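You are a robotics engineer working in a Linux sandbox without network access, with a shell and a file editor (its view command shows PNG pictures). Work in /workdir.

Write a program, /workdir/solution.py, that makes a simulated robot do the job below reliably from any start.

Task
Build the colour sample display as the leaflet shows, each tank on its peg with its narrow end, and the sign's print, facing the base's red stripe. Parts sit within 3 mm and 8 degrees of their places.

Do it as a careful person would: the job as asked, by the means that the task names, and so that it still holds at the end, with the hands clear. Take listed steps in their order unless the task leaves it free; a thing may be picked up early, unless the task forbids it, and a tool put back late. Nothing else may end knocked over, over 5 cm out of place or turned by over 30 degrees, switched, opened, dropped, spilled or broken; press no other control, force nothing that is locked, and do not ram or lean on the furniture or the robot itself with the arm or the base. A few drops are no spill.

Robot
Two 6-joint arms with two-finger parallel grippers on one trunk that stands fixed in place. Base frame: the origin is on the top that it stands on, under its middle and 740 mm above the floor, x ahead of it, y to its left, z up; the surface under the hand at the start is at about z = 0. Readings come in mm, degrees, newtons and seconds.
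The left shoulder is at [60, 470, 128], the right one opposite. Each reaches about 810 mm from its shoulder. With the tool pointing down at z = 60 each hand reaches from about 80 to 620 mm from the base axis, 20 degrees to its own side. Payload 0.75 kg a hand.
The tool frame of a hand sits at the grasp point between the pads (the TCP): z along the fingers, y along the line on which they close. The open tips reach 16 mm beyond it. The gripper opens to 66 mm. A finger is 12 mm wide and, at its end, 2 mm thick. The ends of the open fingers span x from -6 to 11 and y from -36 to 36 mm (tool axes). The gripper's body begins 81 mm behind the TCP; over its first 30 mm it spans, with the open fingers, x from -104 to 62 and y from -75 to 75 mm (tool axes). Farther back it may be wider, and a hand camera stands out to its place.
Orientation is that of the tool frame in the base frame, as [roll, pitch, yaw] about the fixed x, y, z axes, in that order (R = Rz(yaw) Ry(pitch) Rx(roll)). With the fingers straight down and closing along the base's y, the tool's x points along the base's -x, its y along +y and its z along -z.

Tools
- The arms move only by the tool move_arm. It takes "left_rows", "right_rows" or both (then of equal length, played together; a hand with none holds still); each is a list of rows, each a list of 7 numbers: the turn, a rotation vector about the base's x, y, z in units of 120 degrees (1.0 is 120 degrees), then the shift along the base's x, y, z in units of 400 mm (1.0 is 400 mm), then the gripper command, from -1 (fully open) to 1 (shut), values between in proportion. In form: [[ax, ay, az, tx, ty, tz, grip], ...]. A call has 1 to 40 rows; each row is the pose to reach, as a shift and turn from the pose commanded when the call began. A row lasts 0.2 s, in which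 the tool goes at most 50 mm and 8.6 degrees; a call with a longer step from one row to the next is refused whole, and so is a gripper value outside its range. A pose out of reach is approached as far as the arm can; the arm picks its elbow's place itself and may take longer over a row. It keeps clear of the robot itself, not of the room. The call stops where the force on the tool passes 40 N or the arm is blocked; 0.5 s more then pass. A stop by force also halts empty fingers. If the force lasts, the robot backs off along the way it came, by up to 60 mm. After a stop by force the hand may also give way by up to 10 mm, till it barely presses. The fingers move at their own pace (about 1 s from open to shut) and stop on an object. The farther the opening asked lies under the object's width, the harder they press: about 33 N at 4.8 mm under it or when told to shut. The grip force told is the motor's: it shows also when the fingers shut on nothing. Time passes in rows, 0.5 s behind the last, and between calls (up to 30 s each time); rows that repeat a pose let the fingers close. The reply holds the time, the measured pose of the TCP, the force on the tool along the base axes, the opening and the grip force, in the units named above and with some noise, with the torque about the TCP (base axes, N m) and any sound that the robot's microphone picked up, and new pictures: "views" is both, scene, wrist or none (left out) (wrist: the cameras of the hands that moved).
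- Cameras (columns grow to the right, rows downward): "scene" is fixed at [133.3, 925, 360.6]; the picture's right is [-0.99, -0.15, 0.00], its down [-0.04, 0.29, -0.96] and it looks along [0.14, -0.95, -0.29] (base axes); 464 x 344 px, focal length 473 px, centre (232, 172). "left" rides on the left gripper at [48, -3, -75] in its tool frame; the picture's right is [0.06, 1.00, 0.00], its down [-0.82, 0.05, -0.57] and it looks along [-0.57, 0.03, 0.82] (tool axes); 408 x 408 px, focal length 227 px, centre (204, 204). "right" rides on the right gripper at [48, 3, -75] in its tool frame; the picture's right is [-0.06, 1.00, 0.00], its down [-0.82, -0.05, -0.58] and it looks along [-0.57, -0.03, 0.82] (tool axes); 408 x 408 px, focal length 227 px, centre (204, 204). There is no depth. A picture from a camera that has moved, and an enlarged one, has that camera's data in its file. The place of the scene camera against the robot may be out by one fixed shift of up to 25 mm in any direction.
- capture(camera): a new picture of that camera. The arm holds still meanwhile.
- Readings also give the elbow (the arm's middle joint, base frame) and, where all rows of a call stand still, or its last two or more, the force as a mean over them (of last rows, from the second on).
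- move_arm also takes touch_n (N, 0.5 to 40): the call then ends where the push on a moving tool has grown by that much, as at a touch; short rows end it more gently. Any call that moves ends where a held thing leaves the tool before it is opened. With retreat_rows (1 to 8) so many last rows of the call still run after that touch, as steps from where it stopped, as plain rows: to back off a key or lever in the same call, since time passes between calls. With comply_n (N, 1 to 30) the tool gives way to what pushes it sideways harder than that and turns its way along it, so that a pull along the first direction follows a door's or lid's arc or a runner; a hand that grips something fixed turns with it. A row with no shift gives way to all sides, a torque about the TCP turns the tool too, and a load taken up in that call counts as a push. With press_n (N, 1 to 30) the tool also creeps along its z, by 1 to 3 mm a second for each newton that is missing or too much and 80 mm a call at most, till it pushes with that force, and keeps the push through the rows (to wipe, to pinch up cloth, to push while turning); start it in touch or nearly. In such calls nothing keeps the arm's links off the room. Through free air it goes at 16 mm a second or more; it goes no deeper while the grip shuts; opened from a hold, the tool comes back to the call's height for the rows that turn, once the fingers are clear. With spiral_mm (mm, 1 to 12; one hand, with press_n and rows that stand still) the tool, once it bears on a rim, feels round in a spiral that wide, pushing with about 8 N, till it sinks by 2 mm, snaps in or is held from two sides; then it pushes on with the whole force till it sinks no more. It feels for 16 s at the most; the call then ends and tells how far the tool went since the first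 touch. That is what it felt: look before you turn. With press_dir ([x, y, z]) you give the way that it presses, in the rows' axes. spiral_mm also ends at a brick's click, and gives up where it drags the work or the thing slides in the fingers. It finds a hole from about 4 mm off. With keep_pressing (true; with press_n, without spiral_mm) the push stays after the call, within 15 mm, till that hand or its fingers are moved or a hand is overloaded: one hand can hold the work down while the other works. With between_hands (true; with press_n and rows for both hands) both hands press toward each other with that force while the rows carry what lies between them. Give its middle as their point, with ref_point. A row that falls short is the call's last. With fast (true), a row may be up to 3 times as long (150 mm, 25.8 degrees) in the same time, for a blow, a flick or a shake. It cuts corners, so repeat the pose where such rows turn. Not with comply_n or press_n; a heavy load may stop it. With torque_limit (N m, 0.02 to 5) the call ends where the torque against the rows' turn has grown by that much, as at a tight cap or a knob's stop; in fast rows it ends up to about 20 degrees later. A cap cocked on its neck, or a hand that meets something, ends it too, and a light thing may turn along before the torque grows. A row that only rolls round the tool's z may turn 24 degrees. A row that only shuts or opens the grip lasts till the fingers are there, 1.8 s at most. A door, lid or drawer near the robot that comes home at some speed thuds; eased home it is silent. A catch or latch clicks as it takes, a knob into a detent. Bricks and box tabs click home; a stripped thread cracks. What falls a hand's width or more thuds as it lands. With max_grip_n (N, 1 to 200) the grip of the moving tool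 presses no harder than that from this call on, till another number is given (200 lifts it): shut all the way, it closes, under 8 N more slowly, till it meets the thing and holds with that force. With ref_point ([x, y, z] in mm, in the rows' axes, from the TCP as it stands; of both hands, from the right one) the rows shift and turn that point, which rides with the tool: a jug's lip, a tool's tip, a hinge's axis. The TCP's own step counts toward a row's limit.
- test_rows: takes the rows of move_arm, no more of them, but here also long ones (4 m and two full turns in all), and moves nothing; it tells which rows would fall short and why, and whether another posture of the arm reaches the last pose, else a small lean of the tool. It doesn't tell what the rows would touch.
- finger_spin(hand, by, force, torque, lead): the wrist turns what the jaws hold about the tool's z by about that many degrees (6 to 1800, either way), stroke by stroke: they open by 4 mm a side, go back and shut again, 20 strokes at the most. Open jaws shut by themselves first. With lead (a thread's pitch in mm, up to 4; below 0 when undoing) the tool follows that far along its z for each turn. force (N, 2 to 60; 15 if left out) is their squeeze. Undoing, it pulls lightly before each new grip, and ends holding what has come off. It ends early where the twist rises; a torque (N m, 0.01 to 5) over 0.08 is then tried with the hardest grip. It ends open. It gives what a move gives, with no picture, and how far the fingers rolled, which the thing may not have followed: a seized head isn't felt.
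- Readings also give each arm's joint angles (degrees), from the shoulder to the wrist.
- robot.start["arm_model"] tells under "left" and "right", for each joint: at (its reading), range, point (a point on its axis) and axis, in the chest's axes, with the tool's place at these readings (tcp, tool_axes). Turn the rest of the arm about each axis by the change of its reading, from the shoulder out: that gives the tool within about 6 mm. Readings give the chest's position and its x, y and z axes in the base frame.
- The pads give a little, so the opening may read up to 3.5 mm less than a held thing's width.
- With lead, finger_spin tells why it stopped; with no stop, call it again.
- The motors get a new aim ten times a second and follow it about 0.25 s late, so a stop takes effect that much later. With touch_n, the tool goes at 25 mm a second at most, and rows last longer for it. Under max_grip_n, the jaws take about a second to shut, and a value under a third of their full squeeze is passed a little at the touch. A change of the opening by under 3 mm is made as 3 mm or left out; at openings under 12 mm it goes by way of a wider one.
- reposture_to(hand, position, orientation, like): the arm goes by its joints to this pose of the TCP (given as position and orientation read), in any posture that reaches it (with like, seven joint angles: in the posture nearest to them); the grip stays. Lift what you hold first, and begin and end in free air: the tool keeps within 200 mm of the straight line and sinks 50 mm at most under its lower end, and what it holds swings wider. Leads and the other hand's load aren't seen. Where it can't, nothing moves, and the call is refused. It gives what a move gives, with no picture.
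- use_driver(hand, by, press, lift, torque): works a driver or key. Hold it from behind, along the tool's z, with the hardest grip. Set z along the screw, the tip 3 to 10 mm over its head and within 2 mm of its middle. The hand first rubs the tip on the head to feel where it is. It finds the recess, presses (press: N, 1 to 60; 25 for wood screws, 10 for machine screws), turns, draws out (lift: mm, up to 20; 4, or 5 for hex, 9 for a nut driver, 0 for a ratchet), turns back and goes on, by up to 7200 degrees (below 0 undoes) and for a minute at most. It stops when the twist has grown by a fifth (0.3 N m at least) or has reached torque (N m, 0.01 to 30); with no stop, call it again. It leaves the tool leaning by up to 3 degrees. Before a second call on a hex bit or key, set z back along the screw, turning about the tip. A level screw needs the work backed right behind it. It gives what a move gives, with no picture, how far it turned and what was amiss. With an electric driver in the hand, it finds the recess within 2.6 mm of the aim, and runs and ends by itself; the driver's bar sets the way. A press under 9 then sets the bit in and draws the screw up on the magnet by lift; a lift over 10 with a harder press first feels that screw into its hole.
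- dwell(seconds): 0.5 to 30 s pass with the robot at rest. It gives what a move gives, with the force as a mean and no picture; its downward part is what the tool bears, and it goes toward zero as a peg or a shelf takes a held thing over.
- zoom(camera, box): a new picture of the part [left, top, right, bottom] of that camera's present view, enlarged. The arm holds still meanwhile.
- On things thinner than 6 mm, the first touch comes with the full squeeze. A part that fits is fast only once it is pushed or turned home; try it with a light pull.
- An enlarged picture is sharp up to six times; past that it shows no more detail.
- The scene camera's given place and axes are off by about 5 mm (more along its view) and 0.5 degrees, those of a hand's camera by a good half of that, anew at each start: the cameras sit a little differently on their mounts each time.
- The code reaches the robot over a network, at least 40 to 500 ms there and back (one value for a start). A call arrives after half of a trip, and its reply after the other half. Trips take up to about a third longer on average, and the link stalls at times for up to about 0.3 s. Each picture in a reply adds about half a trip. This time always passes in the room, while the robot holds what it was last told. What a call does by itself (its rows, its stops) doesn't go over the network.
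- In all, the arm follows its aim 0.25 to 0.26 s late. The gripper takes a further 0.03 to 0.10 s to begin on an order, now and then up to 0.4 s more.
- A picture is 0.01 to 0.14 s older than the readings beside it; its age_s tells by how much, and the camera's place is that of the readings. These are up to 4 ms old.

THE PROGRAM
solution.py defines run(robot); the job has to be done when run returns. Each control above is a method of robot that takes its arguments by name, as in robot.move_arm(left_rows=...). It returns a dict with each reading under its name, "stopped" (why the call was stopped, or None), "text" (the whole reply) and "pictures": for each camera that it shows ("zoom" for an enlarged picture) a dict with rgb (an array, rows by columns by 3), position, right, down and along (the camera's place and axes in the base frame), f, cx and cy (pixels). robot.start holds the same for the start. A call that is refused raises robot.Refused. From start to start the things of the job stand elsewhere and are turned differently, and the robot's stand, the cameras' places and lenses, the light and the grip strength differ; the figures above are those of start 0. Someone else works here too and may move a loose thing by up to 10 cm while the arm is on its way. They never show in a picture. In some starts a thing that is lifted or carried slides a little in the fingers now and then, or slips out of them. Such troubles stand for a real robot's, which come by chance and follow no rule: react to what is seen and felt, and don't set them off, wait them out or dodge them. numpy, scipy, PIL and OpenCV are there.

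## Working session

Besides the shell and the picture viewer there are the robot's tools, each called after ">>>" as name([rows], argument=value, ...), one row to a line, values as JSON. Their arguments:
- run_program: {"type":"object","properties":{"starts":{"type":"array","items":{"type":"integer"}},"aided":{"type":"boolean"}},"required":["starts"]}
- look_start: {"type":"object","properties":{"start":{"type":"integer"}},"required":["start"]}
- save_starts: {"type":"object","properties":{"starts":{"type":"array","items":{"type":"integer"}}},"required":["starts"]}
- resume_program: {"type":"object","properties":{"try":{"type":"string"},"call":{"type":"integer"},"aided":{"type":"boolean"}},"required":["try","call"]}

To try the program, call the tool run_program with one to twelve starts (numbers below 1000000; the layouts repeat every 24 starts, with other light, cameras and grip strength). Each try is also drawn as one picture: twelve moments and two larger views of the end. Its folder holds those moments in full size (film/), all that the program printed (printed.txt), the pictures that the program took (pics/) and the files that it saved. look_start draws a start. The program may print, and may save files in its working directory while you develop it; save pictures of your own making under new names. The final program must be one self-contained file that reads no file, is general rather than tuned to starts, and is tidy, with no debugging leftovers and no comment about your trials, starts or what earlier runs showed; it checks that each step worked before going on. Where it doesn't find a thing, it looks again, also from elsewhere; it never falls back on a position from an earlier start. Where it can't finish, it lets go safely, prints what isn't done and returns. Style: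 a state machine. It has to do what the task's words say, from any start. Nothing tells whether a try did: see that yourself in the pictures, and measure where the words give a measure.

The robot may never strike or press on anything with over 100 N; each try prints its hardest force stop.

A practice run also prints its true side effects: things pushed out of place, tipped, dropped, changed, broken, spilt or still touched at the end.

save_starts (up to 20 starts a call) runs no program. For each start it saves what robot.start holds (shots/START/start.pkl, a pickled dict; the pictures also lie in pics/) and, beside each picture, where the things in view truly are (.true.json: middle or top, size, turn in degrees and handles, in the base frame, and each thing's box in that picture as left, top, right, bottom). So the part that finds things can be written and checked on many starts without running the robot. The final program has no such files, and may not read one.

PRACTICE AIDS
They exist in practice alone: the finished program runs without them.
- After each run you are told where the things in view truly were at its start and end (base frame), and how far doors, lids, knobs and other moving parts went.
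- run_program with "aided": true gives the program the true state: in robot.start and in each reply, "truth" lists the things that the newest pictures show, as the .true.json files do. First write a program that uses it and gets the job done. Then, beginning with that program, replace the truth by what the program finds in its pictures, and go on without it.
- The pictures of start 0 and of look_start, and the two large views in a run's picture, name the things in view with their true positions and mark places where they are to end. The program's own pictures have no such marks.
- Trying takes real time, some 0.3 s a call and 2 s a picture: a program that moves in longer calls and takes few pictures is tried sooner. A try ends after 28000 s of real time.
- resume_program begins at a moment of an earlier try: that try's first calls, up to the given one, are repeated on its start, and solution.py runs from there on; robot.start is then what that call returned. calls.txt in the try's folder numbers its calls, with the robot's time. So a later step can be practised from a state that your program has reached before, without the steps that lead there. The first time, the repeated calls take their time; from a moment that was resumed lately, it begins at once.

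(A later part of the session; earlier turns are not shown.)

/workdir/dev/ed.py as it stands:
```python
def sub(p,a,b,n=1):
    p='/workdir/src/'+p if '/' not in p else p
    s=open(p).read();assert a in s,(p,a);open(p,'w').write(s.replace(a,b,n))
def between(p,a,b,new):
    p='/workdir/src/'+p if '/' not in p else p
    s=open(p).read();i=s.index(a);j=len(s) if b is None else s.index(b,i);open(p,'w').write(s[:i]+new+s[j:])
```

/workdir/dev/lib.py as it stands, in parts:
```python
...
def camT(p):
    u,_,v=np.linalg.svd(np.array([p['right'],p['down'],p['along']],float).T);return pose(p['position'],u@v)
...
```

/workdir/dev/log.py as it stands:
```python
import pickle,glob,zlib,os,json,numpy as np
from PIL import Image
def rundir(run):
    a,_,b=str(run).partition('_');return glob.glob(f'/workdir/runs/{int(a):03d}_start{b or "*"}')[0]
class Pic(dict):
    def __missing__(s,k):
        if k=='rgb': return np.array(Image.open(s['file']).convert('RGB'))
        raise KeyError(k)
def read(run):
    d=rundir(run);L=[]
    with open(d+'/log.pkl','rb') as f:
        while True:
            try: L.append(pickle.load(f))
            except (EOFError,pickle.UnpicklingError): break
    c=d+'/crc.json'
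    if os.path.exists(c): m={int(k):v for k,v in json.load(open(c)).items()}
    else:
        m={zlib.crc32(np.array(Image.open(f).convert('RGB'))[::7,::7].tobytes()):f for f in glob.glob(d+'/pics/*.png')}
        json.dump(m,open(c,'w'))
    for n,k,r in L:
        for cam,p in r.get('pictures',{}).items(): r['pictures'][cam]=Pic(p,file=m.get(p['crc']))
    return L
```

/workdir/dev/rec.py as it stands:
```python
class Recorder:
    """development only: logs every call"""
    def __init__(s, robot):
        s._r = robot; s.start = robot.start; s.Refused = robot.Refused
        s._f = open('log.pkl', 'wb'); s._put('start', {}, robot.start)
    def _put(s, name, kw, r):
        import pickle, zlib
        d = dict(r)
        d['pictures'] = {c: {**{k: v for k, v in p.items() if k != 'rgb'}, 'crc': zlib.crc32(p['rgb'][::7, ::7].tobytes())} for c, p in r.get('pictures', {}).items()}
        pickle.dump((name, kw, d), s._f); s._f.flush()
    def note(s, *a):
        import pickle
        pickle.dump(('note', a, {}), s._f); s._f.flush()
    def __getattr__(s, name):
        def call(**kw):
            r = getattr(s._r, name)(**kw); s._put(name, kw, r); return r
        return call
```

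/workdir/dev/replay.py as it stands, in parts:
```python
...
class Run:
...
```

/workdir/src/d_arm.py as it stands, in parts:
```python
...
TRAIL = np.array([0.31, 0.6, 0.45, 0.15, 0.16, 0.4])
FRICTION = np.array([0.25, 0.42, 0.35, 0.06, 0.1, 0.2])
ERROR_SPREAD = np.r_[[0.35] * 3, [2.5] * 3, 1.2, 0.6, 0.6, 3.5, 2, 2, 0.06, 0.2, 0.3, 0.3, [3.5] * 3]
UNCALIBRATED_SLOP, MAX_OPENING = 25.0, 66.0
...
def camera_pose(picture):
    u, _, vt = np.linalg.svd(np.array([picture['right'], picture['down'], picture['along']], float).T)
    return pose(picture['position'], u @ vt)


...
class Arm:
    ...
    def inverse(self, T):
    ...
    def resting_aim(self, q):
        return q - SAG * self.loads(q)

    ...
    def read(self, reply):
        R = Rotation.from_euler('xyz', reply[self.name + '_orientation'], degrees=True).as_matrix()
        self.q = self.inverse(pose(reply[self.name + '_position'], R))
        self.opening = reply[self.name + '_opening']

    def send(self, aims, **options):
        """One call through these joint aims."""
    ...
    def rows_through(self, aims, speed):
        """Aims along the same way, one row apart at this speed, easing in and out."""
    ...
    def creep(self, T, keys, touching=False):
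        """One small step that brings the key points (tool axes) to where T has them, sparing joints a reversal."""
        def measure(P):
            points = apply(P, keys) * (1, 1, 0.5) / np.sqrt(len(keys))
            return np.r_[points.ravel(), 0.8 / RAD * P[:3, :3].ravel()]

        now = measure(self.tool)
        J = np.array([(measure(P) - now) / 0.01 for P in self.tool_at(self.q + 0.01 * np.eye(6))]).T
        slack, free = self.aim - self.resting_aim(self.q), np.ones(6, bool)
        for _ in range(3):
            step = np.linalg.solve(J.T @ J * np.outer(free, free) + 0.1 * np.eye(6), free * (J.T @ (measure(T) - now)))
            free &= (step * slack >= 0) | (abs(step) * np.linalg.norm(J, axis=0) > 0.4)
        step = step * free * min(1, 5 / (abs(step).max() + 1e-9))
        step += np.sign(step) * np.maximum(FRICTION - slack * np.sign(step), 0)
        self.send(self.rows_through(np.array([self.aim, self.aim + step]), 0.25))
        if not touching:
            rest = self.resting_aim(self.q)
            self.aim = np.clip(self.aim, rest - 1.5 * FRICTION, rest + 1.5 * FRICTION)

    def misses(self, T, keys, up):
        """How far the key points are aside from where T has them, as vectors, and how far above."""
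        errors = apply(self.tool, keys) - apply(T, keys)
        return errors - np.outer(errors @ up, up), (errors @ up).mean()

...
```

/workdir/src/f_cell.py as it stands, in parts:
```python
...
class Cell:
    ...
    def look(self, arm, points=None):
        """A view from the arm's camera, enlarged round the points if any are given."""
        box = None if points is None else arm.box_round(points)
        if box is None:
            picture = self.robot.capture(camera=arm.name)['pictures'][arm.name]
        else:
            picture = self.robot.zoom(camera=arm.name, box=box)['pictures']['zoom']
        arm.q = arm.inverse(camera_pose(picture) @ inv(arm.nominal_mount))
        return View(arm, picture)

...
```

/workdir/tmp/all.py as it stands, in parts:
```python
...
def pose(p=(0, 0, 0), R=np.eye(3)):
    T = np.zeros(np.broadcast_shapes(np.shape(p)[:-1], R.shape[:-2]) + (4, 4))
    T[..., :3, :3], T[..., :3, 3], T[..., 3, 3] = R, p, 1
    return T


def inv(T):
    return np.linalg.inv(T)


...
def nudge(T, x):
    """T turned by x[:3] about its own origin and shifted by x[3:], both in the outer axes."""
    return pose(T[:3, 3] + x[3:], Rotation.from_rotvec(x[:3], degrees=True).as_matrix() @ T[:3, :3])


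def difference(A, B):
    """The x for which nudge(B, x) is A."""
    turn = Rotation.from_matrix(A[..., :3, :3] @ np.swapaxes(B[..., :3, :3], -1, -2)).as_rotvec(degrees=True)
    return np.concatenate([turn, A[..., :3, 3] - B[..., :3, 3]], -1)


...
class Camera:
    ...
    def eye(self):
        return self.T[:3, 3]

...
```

```bash
cd /workdir; cat src/j_hands.py src/k_builder.py; cat dev/x6.py; cat dev/build.py
```

```text
# ----------------------------------------------------------------------------------------------
# Handling: picking a part up, passing it on, and seating it. A step that doesn't work raises a Setback.
# ----------------------------------------------------------------------------------------------
PAD_KEYS = PAD + np.outer((-12, 12), X)


def slide_spread(T, tool, turn=0.0, shift=0.0):
    """How a part at T may have slid in the tool's fingers, with some more play all round."""
    return play(T, np.array([1.5, 5, 3]) + turn, np.array([4, 1.5, 4]) + shift, tool @ pose(PAD))


class Hands:
    def __init__(self, cell, scout):
        self.cell, self.scout = cell, scout

    def reach(self, arm, tool):
        """Travels to a pose from which close work begins, and to which the hand goes back after it."""
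        if not self.cell.travel(arm, arm.joints_for(tool)):
            raise Setback('no free way')
        arm.way_out = tool

    def withdraw(self, arm):
        way_out, arm.way_out = arm.way_out, None
        if way_out is not None:
            arm.go(way_out, 0.5)

    def close_on(self, hold, tool, up):
        """Brings the open fingers in along -up to the tool pose and shuts them."""
        arm = hold.arm
        arm.go(shifted(tool, 9 * up), 0.5)
        if arm.settle(tool, PAD_KEYS, up, 1.3) > 4:
            raise Setback('the fingers did not get round the part')
        arm.set_opening(0)
        if not arm.grips(hold.width):
            raise Setback('the fingers did not shut on the part')

    def let_go(self, arm):
        arm.relax()
        part, arm.part = arm.part, None
        if part.holder is arm:
            part.T, part.holder = part.body[1], None
        arm.set_opening(opening_for(arm.width))

    def check_grip(self, arm):
        if not arm.grips(arm.width):
            raise Setback('the part has left the fingers')

    def pick(self, part, hold):
        arm = hold.arm
        arm.set_opening(opening_for(hold.width))
        for _ in range(3):
            planned, up = part.T, upward(part.T)
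            self.reach(arm, shifted(off_the_table(planned @ hold.grasp, hold.width), HOVER * up))
            view = self.cell.look(arm, round_about(part, 12))
            if not self.scout.recognise(part, view, [planned], lambda T: 0.6 * part.kind.spread(T)):
                raise Setback('the part is not where it was')
            if norm(difference(part.T @ hold.grasp, planned @ hold.grasp)) < 10:
                break
        tool = off_the_table(part.T @ hold.grasp, hold.width)
        arm.way_out = shifted(tool, HOVER * up)
        self.close_on(hold, tool, up)
        arm.part, arm.grasp, arm.width, part.holder = part, inv(part.T) @ tool, hold.width, arm
        arm.go(shifted(tool, 20 * up), 0.3)
        self.withdraw(arm)
        self.check_grip(arm)

    def hand_over(self, part, meeting, take):
        giver, taker = part.holder, take.arm
        taker.set_opening(opening_for(take.width))
        self.reach(giver, meeting @ giver.grasp)
        giver.way_out = None
        self.reach(taker, part.body[1] @ take.grasp @ pose(-HOVER * Z))
        self.check_grip(giver)
        T = part.body[1]
        view = self.cell.look(taker, round_about(part, 12))
        fit = locate([view], part.shape, T, slide_spread(T, giver.tool, 0.5, 2), enough=0.7)
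        if fit.quality < 0.45:
            raise Setback('the part does not show in the other hand')
        giver.grasp, tool = inv(fit.T) @ giver.tool, fit.T @ take.grasp
        spheres = placed(tool[None], hand_spheres(opening_for(take.width)))
        if gaps(spheres, giver.bodies())[0] < 4 or taker.room(tool) < 1:
            raise Setback('the part has slid too far for this hold')
        taker.way_out = tool @ pose(-HOVER * Z)
        self.close_on(take, tool, -tool[:3, 2])
        taker.part, taker.grasp, taker.width, taker.way_out, part.holder = part, take.grasp, take.width, None, taker
        giver.way_out = giver.tool @ pose(-HOVER * Z)
        self.let_go(giver)
        self.withdraw(giver)
        self.check_grip(taker)

    def set_down(self, part, spot):
        arm = part.holder
        self.reach(arm, shifted(spot @ arm.grasp, HOVER * Z))
        self.check_grip(arm)
        T = part.body[1]
        fit = locate([self.cell.look(arm, round_about(part, 10))], part.shape, T, slide_spread(T, arm.tool), enough=0.7)
        if fit.quality > 0.5:
            arm.grasp = inv(fit.T) @ arm.tool
        tool = off_the_table(spot @ arm.grasp, arm.width)
        arm.go(shifted(tool, 9 * Z), 0.4)
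        arm.press(shifted(tool, -2 * Z), PAD_KEYS)
        self.let_go(arm)
        part.T = spot
        self.withdraw(arm)

    # Seating
    def support(self, part):
        """What the part's place is measured against, in the base's frame, and the things that make it up."""
        cell = self.cell
        if part.shape is TANK:
            things = [shelf for shelf in cell.shelves if shelf.place[2, 3] == part.place[2, 3]]
            return Group([(SHELF, things[0].place)]), things
        panels = [panel for panel in cell.panels if panel.seated and panel is not part]
        base = base_shape([x for x in SLOTS if all(panel.place[0, 3] != x for panel in panels)])
        return Group([(base, np.eye(4))] + [(PANEL, panel.place) for panel in panels]), [cell.base] + panels

    def post_observer(self, arm, part, place, worker):
        """Takes a free arm to where its camera best shows the part at its place. False if there is no such spot."""
        def worth(camera):
            errors = (pose_error(camera, part.shape, T, [(support, base)] + others, keys),
                      pose_error(camera, support, base, [(part.shape, T)] + others, keys))
            return 1 / (0.1 + np.hypot(*errors)) ** 2

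        cell, fitting, base = self.cell, FITTINGS[part.shape], self.cell.base.T
        support, members = self.support(part)
        T, others = shifted(place, (fitting.depth + 10) * Z), cell.bodies(part, *members)
        keys = apply(T, fitting.keys)
        arm.set_opening(MAX_OPENING)
        qs = cell.viewpoints(arm, apply(T, part.shape.middle)[None] - 20 * Z, (200, 420), 120)
        for q in worker if len(qs) else []:
            qs = qs[gaps(arm.spheres(qs, MAX_OPENING), arm.other.bodies(q), 60.0) > 2 * MARGIN]
        return cell.go_to_best(arm, qs[:60], worth)

    def measure(self, part, arms, spread):
        """The part's fit against its support in these arms' cameras, as if the base were where it is believed to be."""
        cell, (shape, T) = self.cell, part.body
        support, members = self.support(part)
        base, others = cell.base.T, cell.bodies(part, *members)
        nearby = apply(base, support.skin)
        nearby = nearby[np.linalg.norm(nearby - apply(T, shape.middle), axis=1) < (120 if shape is TANK else 260)]
        views = [cell.look(arm, np.vstack([round_about(part, 8), nearby])) for arm in arms]
        frame = pose(T[:3, 3])
        for view in views:
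            fit = locate([view], support, base, play(base, 0.4, 2.5, frame), [(shape, T)] + others, 0.7)
            if fit.quality < 0.4 and fit.score < -30:
                raise Setback('the display is not where it was')
            view.T = base @ inv(fit.T) @ view.T
        fit = locate(views, shape, T, spread, [(support, base)] + others, 0.7)
        fit = relate(views, shape, fit.T, T, spread, (support, base), others, play(T, 0.3, 2.5))
        if fit.quality < 0.4 or fit.found < 20 or not shows_colour(views[0], part, fit.T, others):
            raise Setback('the part does not show where it should be')
        return fit

    def seat(self, part, place):
        """Puts the part in, measuring it against its support on the way, and lets go once it is home."""
        def tool_at(height):
            return cell.base.T @ fitting.approach(height) @ inv(cell.base.T) @ place @ arm.grasp

        def remeasure(looseness):
            self.check_grip(arm)
            fit = self.measure(part, arms, looseness * slide_spread(part.body[1], arm.tool))
            arm.grasp = inv(fit.T) @ arm.tool
            return fit.T

        cell, arm, fitting = self.cell, part.holder, FITTINGS[part.shape]
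        self.reach(arm, tool_at(HOVER))
        arms = [arm]
        if part.shape is not TANK and self.post_observer(arm.other, part, place, [arm.q, arm.joints_for(tool_at(0))]):
            arms.append(arm.other)
        remeasure(1)
        for _ in range(4):
            if min(arm.room(tool_at(height)) for height in (0, HOVER)) < -0.5:
                raise Setback('the place is out of reach with this hold')
            arm.way_out = tool_at(HOVER)
            arm.go(tool_at(fitting.depth + 16), 0.5)
            remeasure(0.5)
            keys = apply(inv(arm.grasp), fitting.keys)
            arm.settle(tool_at(fitting.depth + 2), keys, Z, 0.8)
            arm.press(tool_at(0), keys)
            shift, turn = off_by(part, remeasure(0.7), place)
            if shift < 3 and turn < 6:
                break
            arm.go(shifted(arm.tool, 6 * Z), 0.3)
        else:
            raise Setback('the part does not go in')
        self.let_go(arm)
        part.T, part.seated = place, True
        self.withdraw(arm)
        self.check_seated(part, arms)

    def check_seated(self, part, arms):
        place, part.seated = part.T, False
        fit = self.measure(part, arms, play(place, 2.5, (1.5, 1.5, 3)))
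        shift, turn = off_by(part, fit.T, place)
        if shift > 3 or turn > 7:
            part.T = fit.T
            raise Setback('the part is not home')
        part.seated = True


def off_by(part, T, place):
    """How far (mm) the farthest of the part's key points is from its place, and by how much it is turned."""
    keys = FITTINGS[part.shape].keys
    return np.linalg.norm(apply(T, keys) - apply(place, keys), axis=1).max(), norm(difference(T, place)[:3])


# ----------------------------------------------------------------------------------------------
# The job, as a state machine: each state is a method that returns the next one
# ----------------------------------------------------------------------------------------------
SURVEY_VIEWS, SIGHTINGS, MAX_SETBACKS = 6, 8, 8


class Builder:
    def __init__(self, robot):
        self.cell = Cell(robot)
        self.scout = Scout(self.cell)
        self.planner, self.hands = Planner(self.cell, self.scout), Hands(self.cell, self.scout)
        self.part = self.plan = None
        self.setbacks, self.abandoned = collections.Counter(), {}

    def run(self):
        state = self.survey
        while state is not None:
            try:
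                state = state()
            except Setback as setback:
                state = self.recover(setback)

    # Getting ready
    def survey(self):
        for arm in self.cell.arms:
            self.scout.survey(arm, SURVEY_VIEWS)
        return self.calibrate

    def calibrate(self):
        cell, scout = self.cell, self.scout
        calibration = scout.first_sighting()
        if calibration is None or not all(scout.calibrate(arm, calibration, SIGHTINGS) for arm in cell.arms[::-1]):
            raise Setback('the base was not seen well enough')
        cell.base.T = calibration.base()
        for view in scout.views:
            view.follow_calibration()
        return self.take_stock

    def take_stock(self):
        cell, scout = self.cell, self.scout
        scout.measure_walls()
        cell.leaflet.T = scout.identify(cell.leaflet, scout.views)
        if not scout.find_rack(list(zip(cell.panels + [cell.sign], IN_RACK))):
            raise Setback('the rack was not found')
        for part in cell.shelves + sorted(cell.tanks, key=lambda tank: tank.colour in SHADES):
            part.T = scout.identify(part, scout.views)
        return self.choose_part

    # One part after the other, in the leaflet's order
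    def choose_part(self):
        cell = self.cell
        frame_stands = not any(part in self.abandoned for part in cell.panels + cell.shelves)
        self.plan = None
        self.part = next((part for part in cell.parts if not part.seated and part not in self.abandoned), None)
        return self.find_part if self.part is not None and frame_stands else self.finish

    def find_part(self):
        if not self.scout.find(self.part):
            self.setbacks[self.part] += MAX_SETBACKS // 3
            raise Setback('it was not found')
        return self.make_plan

    def make_plan(self):
        self.plan = self.planner.plan(self.part)
        if self.plan is None:
            self.setbacks[self.part] += 1
            raise Setback('there is no way to take it to its place')
        if self.part.holder is None:
            return self.pick
        return self.hand_over if self.plan.taker else self.relay if self.plan.relay else self.seat

    def pick(self):
        self.hands.pick(self.part, self.plan.hold)
        return self.make_plan

    def hand_over(self):
        self.hands.hand_over(self.part, self.plan.goal, self.plan.taker)
        return self.make_plan

    def relay(self):
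        self.hands.set_down(self.part, self.plan.goal)
        return self.find_part

    def seat(self):
        self.hands.seat(self.part, self.plan.goal)
        return self.choose_part

    # When a step fails
    def recover(self, setback):
        """Frees the hands from their close work, and picks the state in which to go on."""
        part = self.part
        self.setbacks[part] += 1
        if self.plan is not None:
            self.planner.failed.append((part, self.plan.hold))
            self.plan = None
        for arm in self.cell.arms:
            try:
                if arm.part is not None and not arm.grips(arm.width):
                    self.hands.let_go(arm)
                elif arm.part is None and arm.grip == 1:
                    arm.set_opening(opening_for(arm.opening + 5))
                self.hands.withdraw(arm)
            except Setback:
                self.setbacks[part] += 1
        if self.setbacks[part] > MAX_SETBACKS:
            self.abandoned[part] = str(setback)
            return self.finish if part is None else self.put_aside
        if part is None:
            return self.survey if self.cell.base.T is None else self.take_stock
        return self.find_part if part.holder is None else self.make_plan

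    def put_aside(self):
        """Lays a part that can't be placed on the table."""
        part, arm = self.part, self.part.holder
        for spot in self.planner.spots(part, [arm])[:60] if arm else []:
            if len(self.planner.usable(arm, part, spot, Holds(arm.width, [arm.grasp], [0])).poses):
                self.hands.set_down(part, spot)
                break
        return self.choose_part

    def finish(self):
        for arm in self.cell.arms:
            try:
                self.cell.travel(arm, PARKED)
            except Setback as setback:
                print(f'The {arm.name} arm was not parked: {setback}.')
        for part in self.cell.parts:
            if not part.seated:
                print(f'Not done: {part.name}, {self.abandoned.get(part, "as an earlier step is not done")}.')


def run(robot):
    Builder(robot).run()
# development harness: traces what the program does
import time,pickle,traceback,os
np.set_printoptions(precision=1,suppress=True,linewidth=220)
TR=open('trace.txt','w');CTX={'t':0,'n':0}
def say(*a): print(f"[{CTX['n']} {CTX['t']:.0f}s]",*a,file=TR,flush=True)
class Rec2(Recorder):
    def _put(s,name,kw,r):
        if name!='start': CTX['n']+=1
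        CTX['t']=r.get('time',CTX['t']);CTX['last']=r;super()._put(name,kw,r)
def wrap(owner,name,after=None,before=None):
    f=owner[name] if isinstance(owner,dict) else getattr(owner,name)
    def g(*a,**k):
        if before: before(*a,**k)
        t=time.process_time();r=f(*a,**k)
        if after: after(r,time.process_time()-t,*a,**k)
        return r
    g.__name__=name
    if isinstance(owner,dict): owner[name]=g
    else: setattr(owner,name,g)
def P(T): return 'None' if T is None else f'{T[:3,3]} y{yaw_of(T):.1f} t{tilt_of(T):.1f}'
def snapshot(b):
    c=b.cell
    return dict(arms=[{k:getattr(a,k) for k in('errors','slop','wood','grasp','width','q','aim','grip','opening','way_out')}|{'part':a.part and c.things.index(a.part)} for a in c.arms],
                things=[(t.T,t.seated) for t in c.things],walls=c.walls.T,part=b.part and c.things.index(b.part),plain=b.scout.plain)
def instrument(robot,b):
    c=b.cell
    for st in 'survey calibrate take_stock choose_part find_part make_plan pick hand_over relay seat put_aside review finish'.split():
        if hasattr(Builder,st): wrap(Builder,st,before=lambda s,st=st:(robot.note('state',st,CTX['n'],snapshot(s)),say('==',st,s.part.name if s.part else '') if st not in('choose_part','make_plan') else 0))
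    wrap(Builder,'recover',before=lambda s,e:say('!!! SETBACK',e,'openings',[a.opening for a in c.arms]))
    def looked(v,t,cell,arm,points=None): v.n=CTX['n'];robot.note('view',arm.name,v.q,arm.opening,arm.other.q,arm.other.opening,v.n,snapshot(b))
    wrap(Cell,'look',looked)
    wrap(Scout,'identify',lambda r,t,s,th,V,*a:say(' identify',th.name,P(r),f'{t:.1f}s'))
    wrap(Scout,'recognise',lambda r,t,s,th,v,G,sp:say(' recognise',th.name,r,P(th.T),'d',difference(th.T,G[0]),'q',CTX['q'][-len(G):],f'{t:.1f}s'))
    CTX['q']=[]
    def located(f,t,V,shape,T,*a,**k):
        CTX['q'].append(round(f.quality,2))
        if c.base.T is not None: robot.note('fit',[getattr(v,'n',0) for v in V],[v.T for v in V],next((n for n in('PANEL','SHELF','SIGN','TANK','BASE','LEAFLET') if globals()[n] is shape),'GROUP'),T,f.T,f.quality,CTX['n'])
        CTX.setdefault('fits',[]).append((f,T))
    wrap(globals(),'locate',located)
    def measured(f,t,h,part,arms,sp):
        F=CTX['fits'][-len(arms)-1:];B=inv(c.base.T);rel=difference(B@f.T,part.place)
        if abs(rel[2])>90: rel=difference(B@f.T,part.place@HALF_TURN)
        robot.note('measure',c.things.index(part),f.T,f.covariance,CTX['n'])
        say('  measure',' '.join(f'anchor {x.quality:.2f}/{x.found:.0f} {norm(apply(x.T@inv(T),f.T[:3,3])-f.T[:3,3]):.1f}' for x,T in F[:-1]),f'q {f.quality:.2f}/{f.found:.0f} d',difference(f.T,F[-1][1]),'rel',rel,f'{t:.1f}s')
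    wrap(Hands,'measure',measured)
    wrap(Planner,'plan',lambda p,t,s,part:say(' plan',None if p is None else (f'{p.cost:.1f}',p.hold.arm.name,'H' if p.taker else 'R' if p.relay else 'D',p.hold.width,apply(p.hold.grasp,PAD),f'lean {180-tilt_of(p.hold.grasp):.0f}',f'goal {p.goal[:3,3]}'),f'{t:.1f}s'))
    def mark(*a,**k): CTX['n0']=CTX['n']
    wrap(Arm,'settle',lambda r,t,a,T,k,up,tol:say('  settle',CTX['n']-CTX['n0'],f'steps, off {r:.1f}'),mark)
    wrap(Arm,'press',lambda r,t,a,T,k:say('  press',CTX['n']-CTX['n0'],'steps',a.misses(T,k,Z)[0].mean(0),f'{a.misses(T,k,Z)[1]:.1f}','push',(a.forward(a.aim)-a.forward(a.resting_aim(a.q)))[:3,3]),mark)
    wrap(Hands,'close_on',lambda r,t,h,hold,*a:say('  closed',hold.arm.opening))
    wrap(Hands,'post_observer',lambda r,t,*a:say('  observer',r,f'{t:.1f}s'))
    wrap(Scout,'calibrate',lambda r,t,s,arm,cal,n:say(' calibrated',arm.name,r,len(cal.sightings[arm]),P(cal.base())))
    wrap(Scout,'measure_walls',lambda r,t,s:say(' walls',c.walls.T[:2,3]))
    wrap(Cell,'travel',lambda r,t,*a:r or say('  travel failed',f'{t:.1f}s'))
def run(robot):
    robot=Rec2(robot);b=Builder(robot);instrument(robot,b)
    if 'cell' in globals().get('HOOKS',{}): HOOKS['cell'](robot,b)
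    try: b.run()
    except Exception: traceback.print_exc(file=TR);raise
    finally: robot.note('state','end',CTX['n'],snapshot(b));say('END',sum(p.seated for p in b.cell.parts),f'cpu {time.process_time():.0f}')
import sys,glob
src=''.join(open(f).read() for f in sorted(glob.glob('/workdir/src/*.py')))
if len(sys.argv)>1:
    src+='\n\n'+open('/workdir/dev/rec.py').read()+''.join('\n\n'+open(a).read() for a in sys.argv[1:])
open('/workdir/solution.py','w').write(src)
```

```bash
cd /workdir; for f in rec replay r1 r10 r11 mkres res y1 lib ed q1; do echo "#### $f"; cat dev/$f.py; done; ls; ls tries 2>/dev/null | tail -30; df -h . | tail -1
```

```text
#### rec
class Recorder:
    """development only: logs every call"""
    def __init__(s, robot):
        s._r = robot; s.start = robot.start; s.Refused = robot.Refused
        s._f = open('log.pkl', 'wb'); s._put('start', {}, robot.start)
    def _put(s, name, kw, r):
        import pickle, zlib
        d = dict(r)
        d['pictures'] = {c: {**{k: v for k, v in p.items() if k != 'rgb'}, 'crc': zlib.crc32(p['rgb'][::7, ::7].tobytes())} for c, p in r.get('pictures', {}).items()}
        pickle.dump((name, kw, d), s._f); s._f.flush()
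    def note(s, *a):
        import pickle
        pickle.dump(('note', a, {}), s._f); s._f.flush()
    def __getattr__(s, name):
        def call(**kw):
            r = getattr(s._r, name)(**kw); s._put(name, kw, r); return r
        return call
#### replay
"""rebuilds cell state and views from a run's log"""
from fake import *
class Run:
    def __init__(s,run):
        s.L=log.read(run);s.start=int(str(run).split('_')[1]);s.calls=[None];s.views={};s.states=[];s.measures=[];s.fits=[]
        for n,k,r in s.L[1:]:
            if n!='note': s.calls.append((n,k,r))
            elif k[0]=='view': s.views[k[6]]=k
            elif k[0]=='state': s.states.append(k)
            elif k[0]=='measure': s.measures.append(k)
            elif k[0]=='fit': s.fits.append(k)
        f=Fake(0);f.start=s.L[0][2];f.r=dict(f.start);s.robot=f;s.cell=Cell(f)
    def restore(s,snap,c=None):
        c=c or s.cell
        for t,(T,seated) in zip(c.things,snap['things']): t.T,t.seated,t.holder=T,seated,None
        for a,d in zip(c.arms,snap['arms']):
            for k,v in d.items():
                if k!='part': setattr(a,k,v)
            a.part=None if d['part'] is None else c.things[d['part']]
            if a.part: a.part.holder=a
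        c.walls.T=snap['walls'];s.part=None if snap['part'] is None else c.things[snap['part']];s.plain=snap['plain']
        return c
    def view(s,n):
        k=s.views[n];c=s.restore(k[7]);a=c.left if k[1]=='left' else c.right
        v=View(a,list(s.calls[n][2]['pictures'].values())[0]);v.truth=s.calls[n][2].get('truth');v.n=n;return v
    def truth(s,n,name):
        return [t for t in s.calls[n][2].get('truth') or [] if name in t['name']]
#### r1
from replay import *
ims=[];R=None
for a in sys.argv[1:]:
    run,n=a.split(':');n=int(n);R=Run(run)
    m=[m for m in R.measures if m[4]==n];F=[f for f in R.fits if f[7]==n];f=F[-1]
    for vn,VT in zip(f[1],f[2]):
        v=R.view(vn);c=R.cell;part=R.part;v.T=VT
        sup,mem=Hands(c,None).support(part)
        im=draw(v,[(part.shape,m[0][2] if m else f[5]),(sup,c.base.T)],2,c.bodies(part,*mem));ims.append(cv2.resize(im,(520,520),interpolation=cv2.INTER_AREA))
while len(ims)%3: ims.append(0*ims[0])
im=np.vstack([np.hstack(ims[i:i+3]) for i in range(0,len(ims),3)])
cv2.imwrite('/workdir/tmp/o.png',im[...,::-1])
#### r10
from replay import *
def true_rel(R,n,part,c,T):
    """true centre (base frame of the display), yaw, tilt of the listed thing nearest to T"""
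    key={PANEL:'side panel',SHELF:'pegged',SIGN:'header'}.get(part.shape,part.colour+' sample')
    ts=[t for i in (n,n-1) for t in R.truth(i,key)];bs=[t for i in range(n,0,-1) if i>n-40 for t in R.truth(i,'display base')]
    if not ts or not bs: return None
    t=min(ts,key=lambda t:norm(np.array(t['centre'])-apply(T,part.shape.middle)));B=pose(np.array(bs[0]['centre'])+10*Z,rz(bs[0]['yaw']))
    mid=np.array([0,0,13.4]) if part.shape is TANK else part.shape.middle
    return apply(inv(B),t['centre'])-apply(part.place,mid),(t['yaw']-bs[0]['yaw']+90)%180-90,t['tilt'],mid
if __name__=='__main__':
  for s in (1,2,3,4,6,7):
    R=Run(f'14_{s}');rows=[]
    for m in R.measures:
        n=m[4];c=R.restore(R.views[n][7]);part=c.things[m[1]]
        if part.shape is TANK:
            tr=true_rel(R,n,part,c,m[2]);Tm=inv(c.base.T)@m[2];me=apply(Tm,tr[3])-apply(part.place,tr[3])
            rows.append((part.holder is None,*(me-tr[0]),yaw_of(Tm)-tr[1]))
            if part.holder is None and (off_by(part,m[2],c.base.T@part.place)[0]>3 or tr[0][2]>2): print(s,n,part.name,'true',*tr[:3],'mine',me,round(yaw_of(Tm)),round(tilt_of(Tm)))
    rows=np.array(rows)
    for f in(0,1): d=rows[rows[:,0]==f,1:];print('  ',s,'free' if f else 'held',len(d),'mean',d.mean(0),'sd',d.std(0))
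#### r11
from replay import *
ims=[]
for a in sys.argv[1:]:
    run,n=a.split(':');n=int(n);R=Run(run);f=[f for f in R.fits if f[7]==n][-1]
    v=R.view(n);c=R.cell;part=R.part;b=c.bodies(part)
    pts=apply(f[5],part.kind.inside);pts=pts[unhidden(pts,v.eye,b)];pts=pts[v.sees(pts)];u,w=v.project(pts).round().astype(int).T
    print(a,part.name,'q',round(f[6],2),'n',len(pts),'share',round(share_of(v,part.colour,pts),2) if part.shape is TANK else '','tone',np.median((tones(v.rgb)-v.arm.wood)[w,u],0),'rgb',np.median(v.rgb[w,u],0),'wood',v.arm.wood,'d',difference(f[5],f[4]),[ (t['centre'],t['yaw'],t['tilt']) for t in R.truth(n,part.name.split()[0])],apply(f[4],part.shape.middle))
    ims.append(cv2.resize(draw(v,[(part.shape,f[5])],2,b),(400,400),interpolation=cv2.INTER_AREA))
while len(ims)%4: ims.append(0*ims[0])
cv2.imwrite('/workdir/tmp/o.png',np.vstack([np.hstack(ims[i:i+4]) for i in range(0,len(ims),4)])[...,::-1])
#### mkres
"""python3 dev/mkres.py RUN CALL [extra.py]: solution.py that goes on from that state of the run"""
from replay import *
import base64,zlib,subprocess
R=Run(sys.argv[1]);n=int(sys.argv[2])
k=[k for k in R.states if k[2]==n][-1];snap=k[3]
if snap['plain'] is None:
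    first=[s for s in R.states if s[1]=='calibrate'][0][2];V=[R.view(i) for i in sorted(R.views) if i<=first]
    c=R.restore([s for s in R.states if s[1]=='choose_part'][0][3]);sc=Scout(c);sc.views=V
    for v in V: v.follow_calibration()
    sc.bare(np.zeros((1,3)));snap['plain']=sc.plain
st={a:b for a,b in R.L[0][2].items() if a not in('truth','text')}
st['pictures']={a:{x:y for x,y in p.items()} for a,p in st['pictures'].items()}
blob=base64.b85encode(zlib.compress(pickle.dumps((st,snap,k[1],n,R.calls[n][2].get('time',0))))).decode()
open('/workdir/tmp/blob.py','w').write(f'BLOB={blob!r}\n')
print('state',k[1],'part',snap['part'])
subprocess.run(['python3','dev/build.py','dev/x6.py','tmp/blob.py','dev/res.py']+sys.argv[3:],cwd='/workdir')
#### res
def resumed(robot):
    import base64,zlib
    st,snap,state,n,t=pickle.loads(zlib.decompress(base64.b85decode(BLOB)))
    for p in st['pictures'].values(): p['rgb']=np.zeros((408,408,3),np.uint8)
    class W:
        start=st;Refused=robot.Refused
        def __getattr__(s,k): return getattr(robot,k)
    r=Rec2(W());b=Builder(r);instrument(r,b);c=b.cell;CTX['t']=t
    for th,(T,seated) in zip(c.things,snap['things']): th.T,th.seated=T,seated
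    for a,d in zip(c.arms,snap['arms']):
        for k,v in d.items():
            if k!='part': setattr(a,k,v)
        a.part=None if d['part'] is None else c.things[d['part']]
        if a.part: a.part.holder=a
    c.walls.T=snap['walls'];b.part=None if snap['part'] is None else c.things[snap['part']];b.scout.plain=snap['plain']
    return r,b,state
def tell(r,name):
    for t in CTX['last'].get('truth') or []:
        if name in t['name']: say('     truth',t['name'],t['centre'],t['yaw'],t['tilt'])
def run(robot):
    r,b,state=resumed(robot)
    try:
        if 'experiment' in globals(): return experiment(r,b)
        b.survey=lambda:(b.find_part if b.part.holder is None else b.make_plan) if b.part and not b.part.seated else b.choose_part
        b.run()
    except Exception: traceback.print_exc(file=TR);raise
    finally: r.note('state','end',CTX['n'],snapshot(b));say('END',sum(p.seated for p in b.cell.parts),f'cpu {time.process_time():.0f}')
#### y1
def experiment(r,b):
    cell,h,part=b.cell,b.hands,b.part;arm=part.holder;fitting=FITTINGS[part.shape];place=b.planner.plan(part).goal
    name=part.name.split()[-1] if part.shape is not TANK else part.name.split()[0]
    def tool_at(height,off=(0,0,0)): return cell.base.T@pose(off)@fitting.approach(height)@inv(cell.base.T)@place@arm.grasp
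    def remeasure(k):
        fit=h.measure(part,arms,k*slide_spread(part.body[1],arm.tool));arm.grasp=inv(fit.T)@arm.tool;tell(r,name)
    h.reach(arm,tool_at(HOVER));arms=[arm]
    if part.shape is not TANK and h.post_observer(arm.other,part,place,[arm.q,arm.joints_for(tool_at(0))]): arms.append(arm.other)
    remeasure(1)
    for off,opts in TRIALS:
        say('-- trial',off,opts)
        arm.go(tool_at(fitting.depth+16),0.5);remeasure(0.5);keys=apply(inv(arm.grasp),fitting.keys)
        arm.settle(tool_at(fitting.depth+2,off),keys,Z,0.8);remeasure(0.5);T0=arm.tool;aim0=arm.aim
        try: arm.send(arm.aim[None].repeat(3,0),press_dir=[0,0,-1],**opts)
        except Setback as e: say('  stopped',e)
        say(CTX['last']['text'][:700].replace('\n',' | '));say('  moved',difference(inv(cell.base.T)@arm.tool,inv(cell.base.T)@T0))
        remeasure(1)
        T1=arm.tool;arm.send(arm.aim[None].repeat(3,0));say('  then',difference(arm.tool,T1),CTX['last'][arm.name+'_wrist_force'])
        arm.aim=arm.resting_aim(arm.q)
        arm.go(shifted(arm.tool,(fitting.depth+12)*Z),0.3);arm.go(tool_at(HOVER),0.5);remeasure(1)
TRIALS=[((0,2.5,0),dict(press_n=8,spiral_mm=4)),((0,-2.5,0),dict(press_n=8,spiral_mm=4)),((0,0,0),dict(press_n=8,spiral_mm=4)),((0,3.5,0),dict(press_n=4,spiral_mm=5))]
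#### lib
import sys,glob,os
sys.path[:0]=['/workdir/dev','/workdir/tmp']
exec(compile(''.join(open(f).read() for f in sorted(glob.glob('/workdir/src/*.py'))),'/workdir/tmp/all.py','exec'))
open('/workdir/tmp/all.py','w').write(''.join(open(f).read() for f in sorted(glob.glob('/workdir/src/*.py'))))
import log,time,pickle,json
from mont import mont
np.set_printoptions(precision=2,suppress=True,linewidth=200)
def camT(p):
    u,_,v=np.linalg.svd(np.array([p['right'],p['down'],p['along']],float).T);return pose(p['position'],u@v)
def draw(view,bodies,k=1,others=(),sp=4):
    im=cv2.resize(view.rgb,None,fx=k,fy=k,interpolation=cv2.INTER_CUBIC)
    for i,(sh,T) in enumerate(bodies):
        P,n=outline(view,sh,T,[b for j,b in enumerate(bodies) if j!=i]+list(others),sp)
        if not len(P): continue
        uv=view.project(apply(T,P));o,w=view.edges_across(uv,n,2)
        for u,oo,ww in zip(uv,o,w):
            x,y=np.round((u+.5)*k-.5).astype(int);im[y:y+1+(k>1),x:x+1+(k>1)]=(0,255,0) if ww>.3 and abs(oo)<1.2 else (255,0,255)
    return im
#### ed
def sub(p,a,b,n=1):
    p='/workdir/src/'+p if '/' not in p else p
    s=open(p).read();assert a in s,(p,a);open(p,'w').write(s.replace(a,b,n))
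def between(p,a,b,new):
    p='/workdir/src/'+p if '/' not in p else p
    s=open(p).read();i=s.index(a);j=len(s) if b is None else s.index(b,i);open(p,'w').write(s[:i]+new+s[j:])
#### q1
"""plans every part of every layout from the true places"""
from fake import *
LAY=pickle.load(open('tmp/layouts.pkl','rb'))
def setup(s):
    f=Fake(s);c=Cell(f);sc=Scout(c);T=LAY[s];g=lambda n:[t for t in T if n in t['name']]
    P=lambda t,z:pose((t['centre'][0],t['centre'][1],z),rz(t['yaw']))
    for a in c.arms: a.slop=0
    c.base.T=P(g('base')[0],20);c.sign.T=P(g('sign')[0],4);c.rack.T=c.sign.T@inv(IN_RACK[2])
    for p,R in zip(c.panels,IN_RACK): p.T=c.rack.T@R
    for p,t in zip(c.shelves,g('pegged')): p.T=P(t,max(6,t['centre'][2]-1.2))
    for p in c.tanks: t=g(p.colour+' sample')[0];p.T=P(t,0)
    c.leaflet.T=P(g('leaflet')[0],0)@pose((0,-95,0)) if g('leaflet') else pose((570,0,0),rz(-90))
    c.walls.T=pose((785,min(-585,min(p.T[1,3] for p in c.tanks)-85),0))
    rests=[(solid_shape(grid((-85,85),(-18,18),(0,16))),P(t,0)) for t in g('rest')]
    sc.bare=lambda pts:np.all([sh.distances(apply(inv(T),pts.reshape(-1,3)))>8 for sh,T in rests],0).reshape(pts.shape[:-1])
    return c,sc,Planner(c,sc)
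if __name__=='__main__':
  for s in map(int,sys.argv[1:]):
    c,sc,pl=setup(s);out=[];t=time.time()
    for p in c.parts:
        plan=pl.plan(p)
        out.append('NONE' if plan is None else f"{plan.hold.arm.name[0]}{'H' if plan.taker else 'R' if plan.relay else ''}{plan.cost:.0f}")
        p.T=c.base.T@p.place
    print(s,' '.join(out),f'{time.time()-t:.0f}s',flush=True)
dev
pics
runs
shots
solution.py
src
start0
tmp
/dev/vda        252G  2.4G   79G   3% /
```

```bash
cd /workdir; cp -r src tmp/src_v1; ls runs | tail -20; cat > dev/t1.py <<'E'
from replay import *
R=Run('14_3')
for n in range(300,330):
    nm,k,r=R.calls[n]
    if nm!='move_arm':
        print(n,nm,list(r.keys())); print(r.get('left_position'),R.calls[n-1][2].get('left_position'));break
E
python3 dev/t1.py; for s in 1 2 3 4 6 7; do f=$(ls -d runs/*014*$s | head -1); echo $f; awk '/== seat/{if(n)printf "%s:%d ",n,c; n=$5;c=0} /  press/{c++} END{print n":"c}' $f/trace.txt; done
```

```text
012_start14
012_start15
012_start16
012_start17
012_start18
012_start19
012_start20
012_start21
012_start22
012_start23
013_start0
014_start0
014_start1
014_start2
014_start3
014_start4
014_start5
014_start6
014_start7
015_start6
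302 capture ['stopped', 'text', 'taken', 'truth', 'pictures']
None [349.7, 87.7, 168.3]
runs/014_start1
side:1 side:1 shelf:1 shelf:2 blue:2 purple:1 purple:1 black:1 white:1 red:2 orange:1 yellow:3 green:1 sign:4 sign:4 sign:4 sign:4 sign:4 sign:4 sign:4 sign:4 sign:4
runs/014_start2
side:1 side:1 shelf:4 shelf:4 shelf:4 shelf:1 shelf:1 blue:1 blue:2 purple:1 purple:1 black:1 black:2 white:1 red:1 red:1 orange:0 orange:0 orange:0 orange:0 orange:0 orange:0 orange:0 orange:0 orange:1 yellow:2 yellow:1 green:1 sign:2
runs/014_start3
side:1 side:1 shelf:1 shelf:1 blue:1 purple:4 purple:2 black:1 white:1 red:2 orange:1 yellow:1 green:1 sign:4 sign:4 sign:1
runs/014_start4
side:1 side:4 side:1 shelf:4 shelf:1 blue:1 blue:1 purple:2 black:1 white:1 red:1 orange:1 yellow:1 green:1 sign:2
runs/014_start6
side:3 side:1 shelf:1 shelf:2 blue:2 purple:1 black:1 white:1 red:2 red:1 orange:4 orange:3 yellow:1 green:3 sign:4 sign:4 sign:4 sign:4
runs/014_start7
side:1 side:1 shelf:1 shelf:2 blue:1 black:1 black:1 black:3 black:3 black:1 black:1 black:1 black:3 black:1 white:2 red:2 orange:1 yellow:2 green:1 sign:1
```

```bash
cd /workdir; cat > dev/t1.py <<'E'
from replay import *
for run in('14_3','14_6'):
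  R=Run(run)
  for name in('left','right'):
    A=[];B=[];last=None
    for n,c in enumerate(R.calls):
        if c is None: continue
        r=c[2]
        if name+'_position' in r: last=pose(r[name+'_position'],Rotation.from_euler('xyz',r[name+'_orientation'],degrees=True).as_matrix())
        elif c[1].get('camera')==name and last is not None: A.append(last);B.append(camT(list(r['pictures'].values())[0]))
    A=np.array(A);B=np.array(B);M0=inv(A[0])@B[0]
    f=lambda x:difference(pose(x[6:9])@nudge(np.eye(4),np.r_[x[9:],0,0,0])@A@nudge(M0,x[:6]),B).ravel()
    s=least_squares(f,np.zeros(12));d=f(s.x).reshape(-1,6)
    print(run,name,len(A),s.x[6:],'sd',d.std(0),'max',abs(d).max(0))
E
python3 dev/t1.py
```

```text
14_3 left 83 [ 0.3   0.44 -1.15 -0.01 -0.   -0.  ] sd [0.07 0.09 0.07 0.31 0.27 0.32] max [0.37 0.42 0.21 1.08 0.92 1.54]
14_3 right 160 [ 0.32 -0.41  0.05  0.02 -0.02 -0.01] sd [0.06 0.05 0.08 0.22 0.22 0.29] max [0.36 0.24 0.59 0.68 0.71 1.18]
14_6 left 97 [-0.08  0.77 -1.28  0.02  0.03 -0.01] sd [0.04 0.05 0.05 0.21 0.19 0.21] max [0.12 0.16 0.19 0.61 0.51 1.02]
14_6 right 174 [ 0.55 -0.42  0.11  0.   -0.   -0.01] sd [0.05 0.06 0.05 0.2  0.21 0.22] max [0.2  0.22 0.26 0.66 0.57 1.43]
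```

```bash
cd /workdir; cat > dev/e1.py <<'E'
from ed import *
sub('f_cell.py',"        arm.q = arm.inverse(camera_pose(picture) @ inv(arm.nominal_mount))\n","")
sub('d_arm.py',"FRICTION = np.array([0.25, 0.42, 0.35, 0.06, 0.1, 0.2])\n","FRICTION = np.array([0.25, 0.55, 0.33, 0.05, 0.08, 0.18])\nMOST_PUSH = np.array([0.55, 2.2, 1.2, 0.6, 0.45, 0.45])\n")
sub('d_arm.py',"""        self.opening = reply[self.name + '_opening']
""","""        self.opening, self.force = reply[self.name + '_opening'], np.array(reply[self.name + '_wrist_force'])
""")
between('d_arm.py',"        self.send(self.rows_through(np.array([self.aim, self.aim + step]), 0.25))","    def misses(self, T, keys, up)","""        step = np.clip(slack + step, -abs(step) - MOST_PUSH / 2, abs(step) + MOST_PUSH / 2) - slack if False else step
""")
between('d_arm.py',"        step = np.clip(slack + step, -abs(step)","    def misses(self, T, keys, up)","""        most = MOST_PUSH + (0 if touching else abs(step))
        self.send(self.rows_through(np.array([self.aim, self.aim - slack + np.clip(slack + step, -most, most)]), 0.25))
        if not touching:
            rest = self.resting_aim(self.q)
            self.aim = np.clip(self.aim, rest - 1.5 * FRICTION, rest + 1.5 * FRICTION)

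""")
E
sed -n 1,60p dev/r7.py; grep -n "def \|^class" dev/fake.py dev/log.py
```

```text
from replay import *
ALL=pickle.load(open('/workdir/tmp/series.pkl','rb'));c=Cell(Fake(0))
V={};REV={j:[] for j in range(6)};seqs=[]
for s in range(8):
  for a in c.arms:
    S=[x for x in ALL[s] if x['arm']==a.name];cur=[]
    for x in S:
        if abs(x['da']).max()<3.5 and (not cur or x['seg']==cur[-1]['seg']): cur.append(x)
        else:
            if len(cur)>5: seqs.append((s,a.name,cur))
            cur=[]
print(len(seqs),sum(len(q[2]) for q in seqs))
for j in range(6):
    out=[]
    for k in(1,2,4,8):
        d=[(b['aim']-b['J'])[j]-(a['aim']-a['J'])[j] for _,_,S in seqs for a,b in zip(S,S[k:]) if abs(a['dq'][j])>0.3 and abs(b['dq'][j])>0.3 and a['dq'][j]*b['dq'][j]>0]
        out.append((len(d),round(1.5*np.median(np.abs(d)),2)))
    d=[((b['aim']-b['J'])[j]-(a['aim']-a['J'])[j])*np.sign(b['dq'][j])/2 for _,_,S in seqs for k in (1,2,3,4) for a,b in zip(S,S[k:]) if abs(a['dq'][j])>0.2 and abs(b['dq'][j])>0.2 and a['dq'][j]*b['dq'][j]<0]
    print(j,out,'half band',len(d),np.percentile(d,[10,25,50,75,90]))

L=sorted(seqs,key=lambda q:-len(q[2]))[:32:8];W,H=400,210
im=np.full((6*H,4*W,3),255,np.uint8)
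for i,(s,nm,S) in enumerate(L):
    S=S[:30]
    for j in range(6):
        A=np.array([x['aim'][j] for x in S]);Q=np.array([x['J'][j] for x in S]);A=A-(A-Q).mean();m=(A.max()+A.min())/2;k=min(60,(H-10)/max(np.ptp(A),np.ptp(Q)))
        for g in np.arange(-6,7):
            y=int(j*H+H/2-g*k)
            if j*H<y<j*H+H: cv2.line(im,(i*W,y),(i*W+W-8,y),(220,220,220),1)
        for Yv,col in((A,(0,0,255)),(Q,(255,0,0))):
            P=np.c_[i*W+5+np.arange(len(S))*13,j*H+H/2-(Yv-m)*k].astype(np.int32);cv2.polylines(im,[P],False,col,1,cv2.LINE_AA)
            for p in P: cv2.circle(im,tuple(map(int,p)),2,col,-1)
    print(s,nm,S[0]['n'])
cv2.imwrite('/workdir/tmp/o.png',im)
dev/fake.py:3:class Fake:
dev/fake.py:5:    def __init__(s,start=0):
dev/fake.py:8:    def move_arm(s,**k):
dev/fake.py:18:    def capture(s,camera):
dev/fake.py:21:    def note(s,*a): pass
dev/fake.py:22:def mkview(c,p,name,opening=66,other_q=None,other_opening=66):
dev/fake.py:27:def truth(L,which=0):
dev/fake.py:36:def views_of(L,c):
dev/log.py:3:def rundir(run):
dev/log.py:5:class Pic(dict):
dev/log.py:6:    def __missing__(s,k):
dev/log.py:9:def read(run):
```

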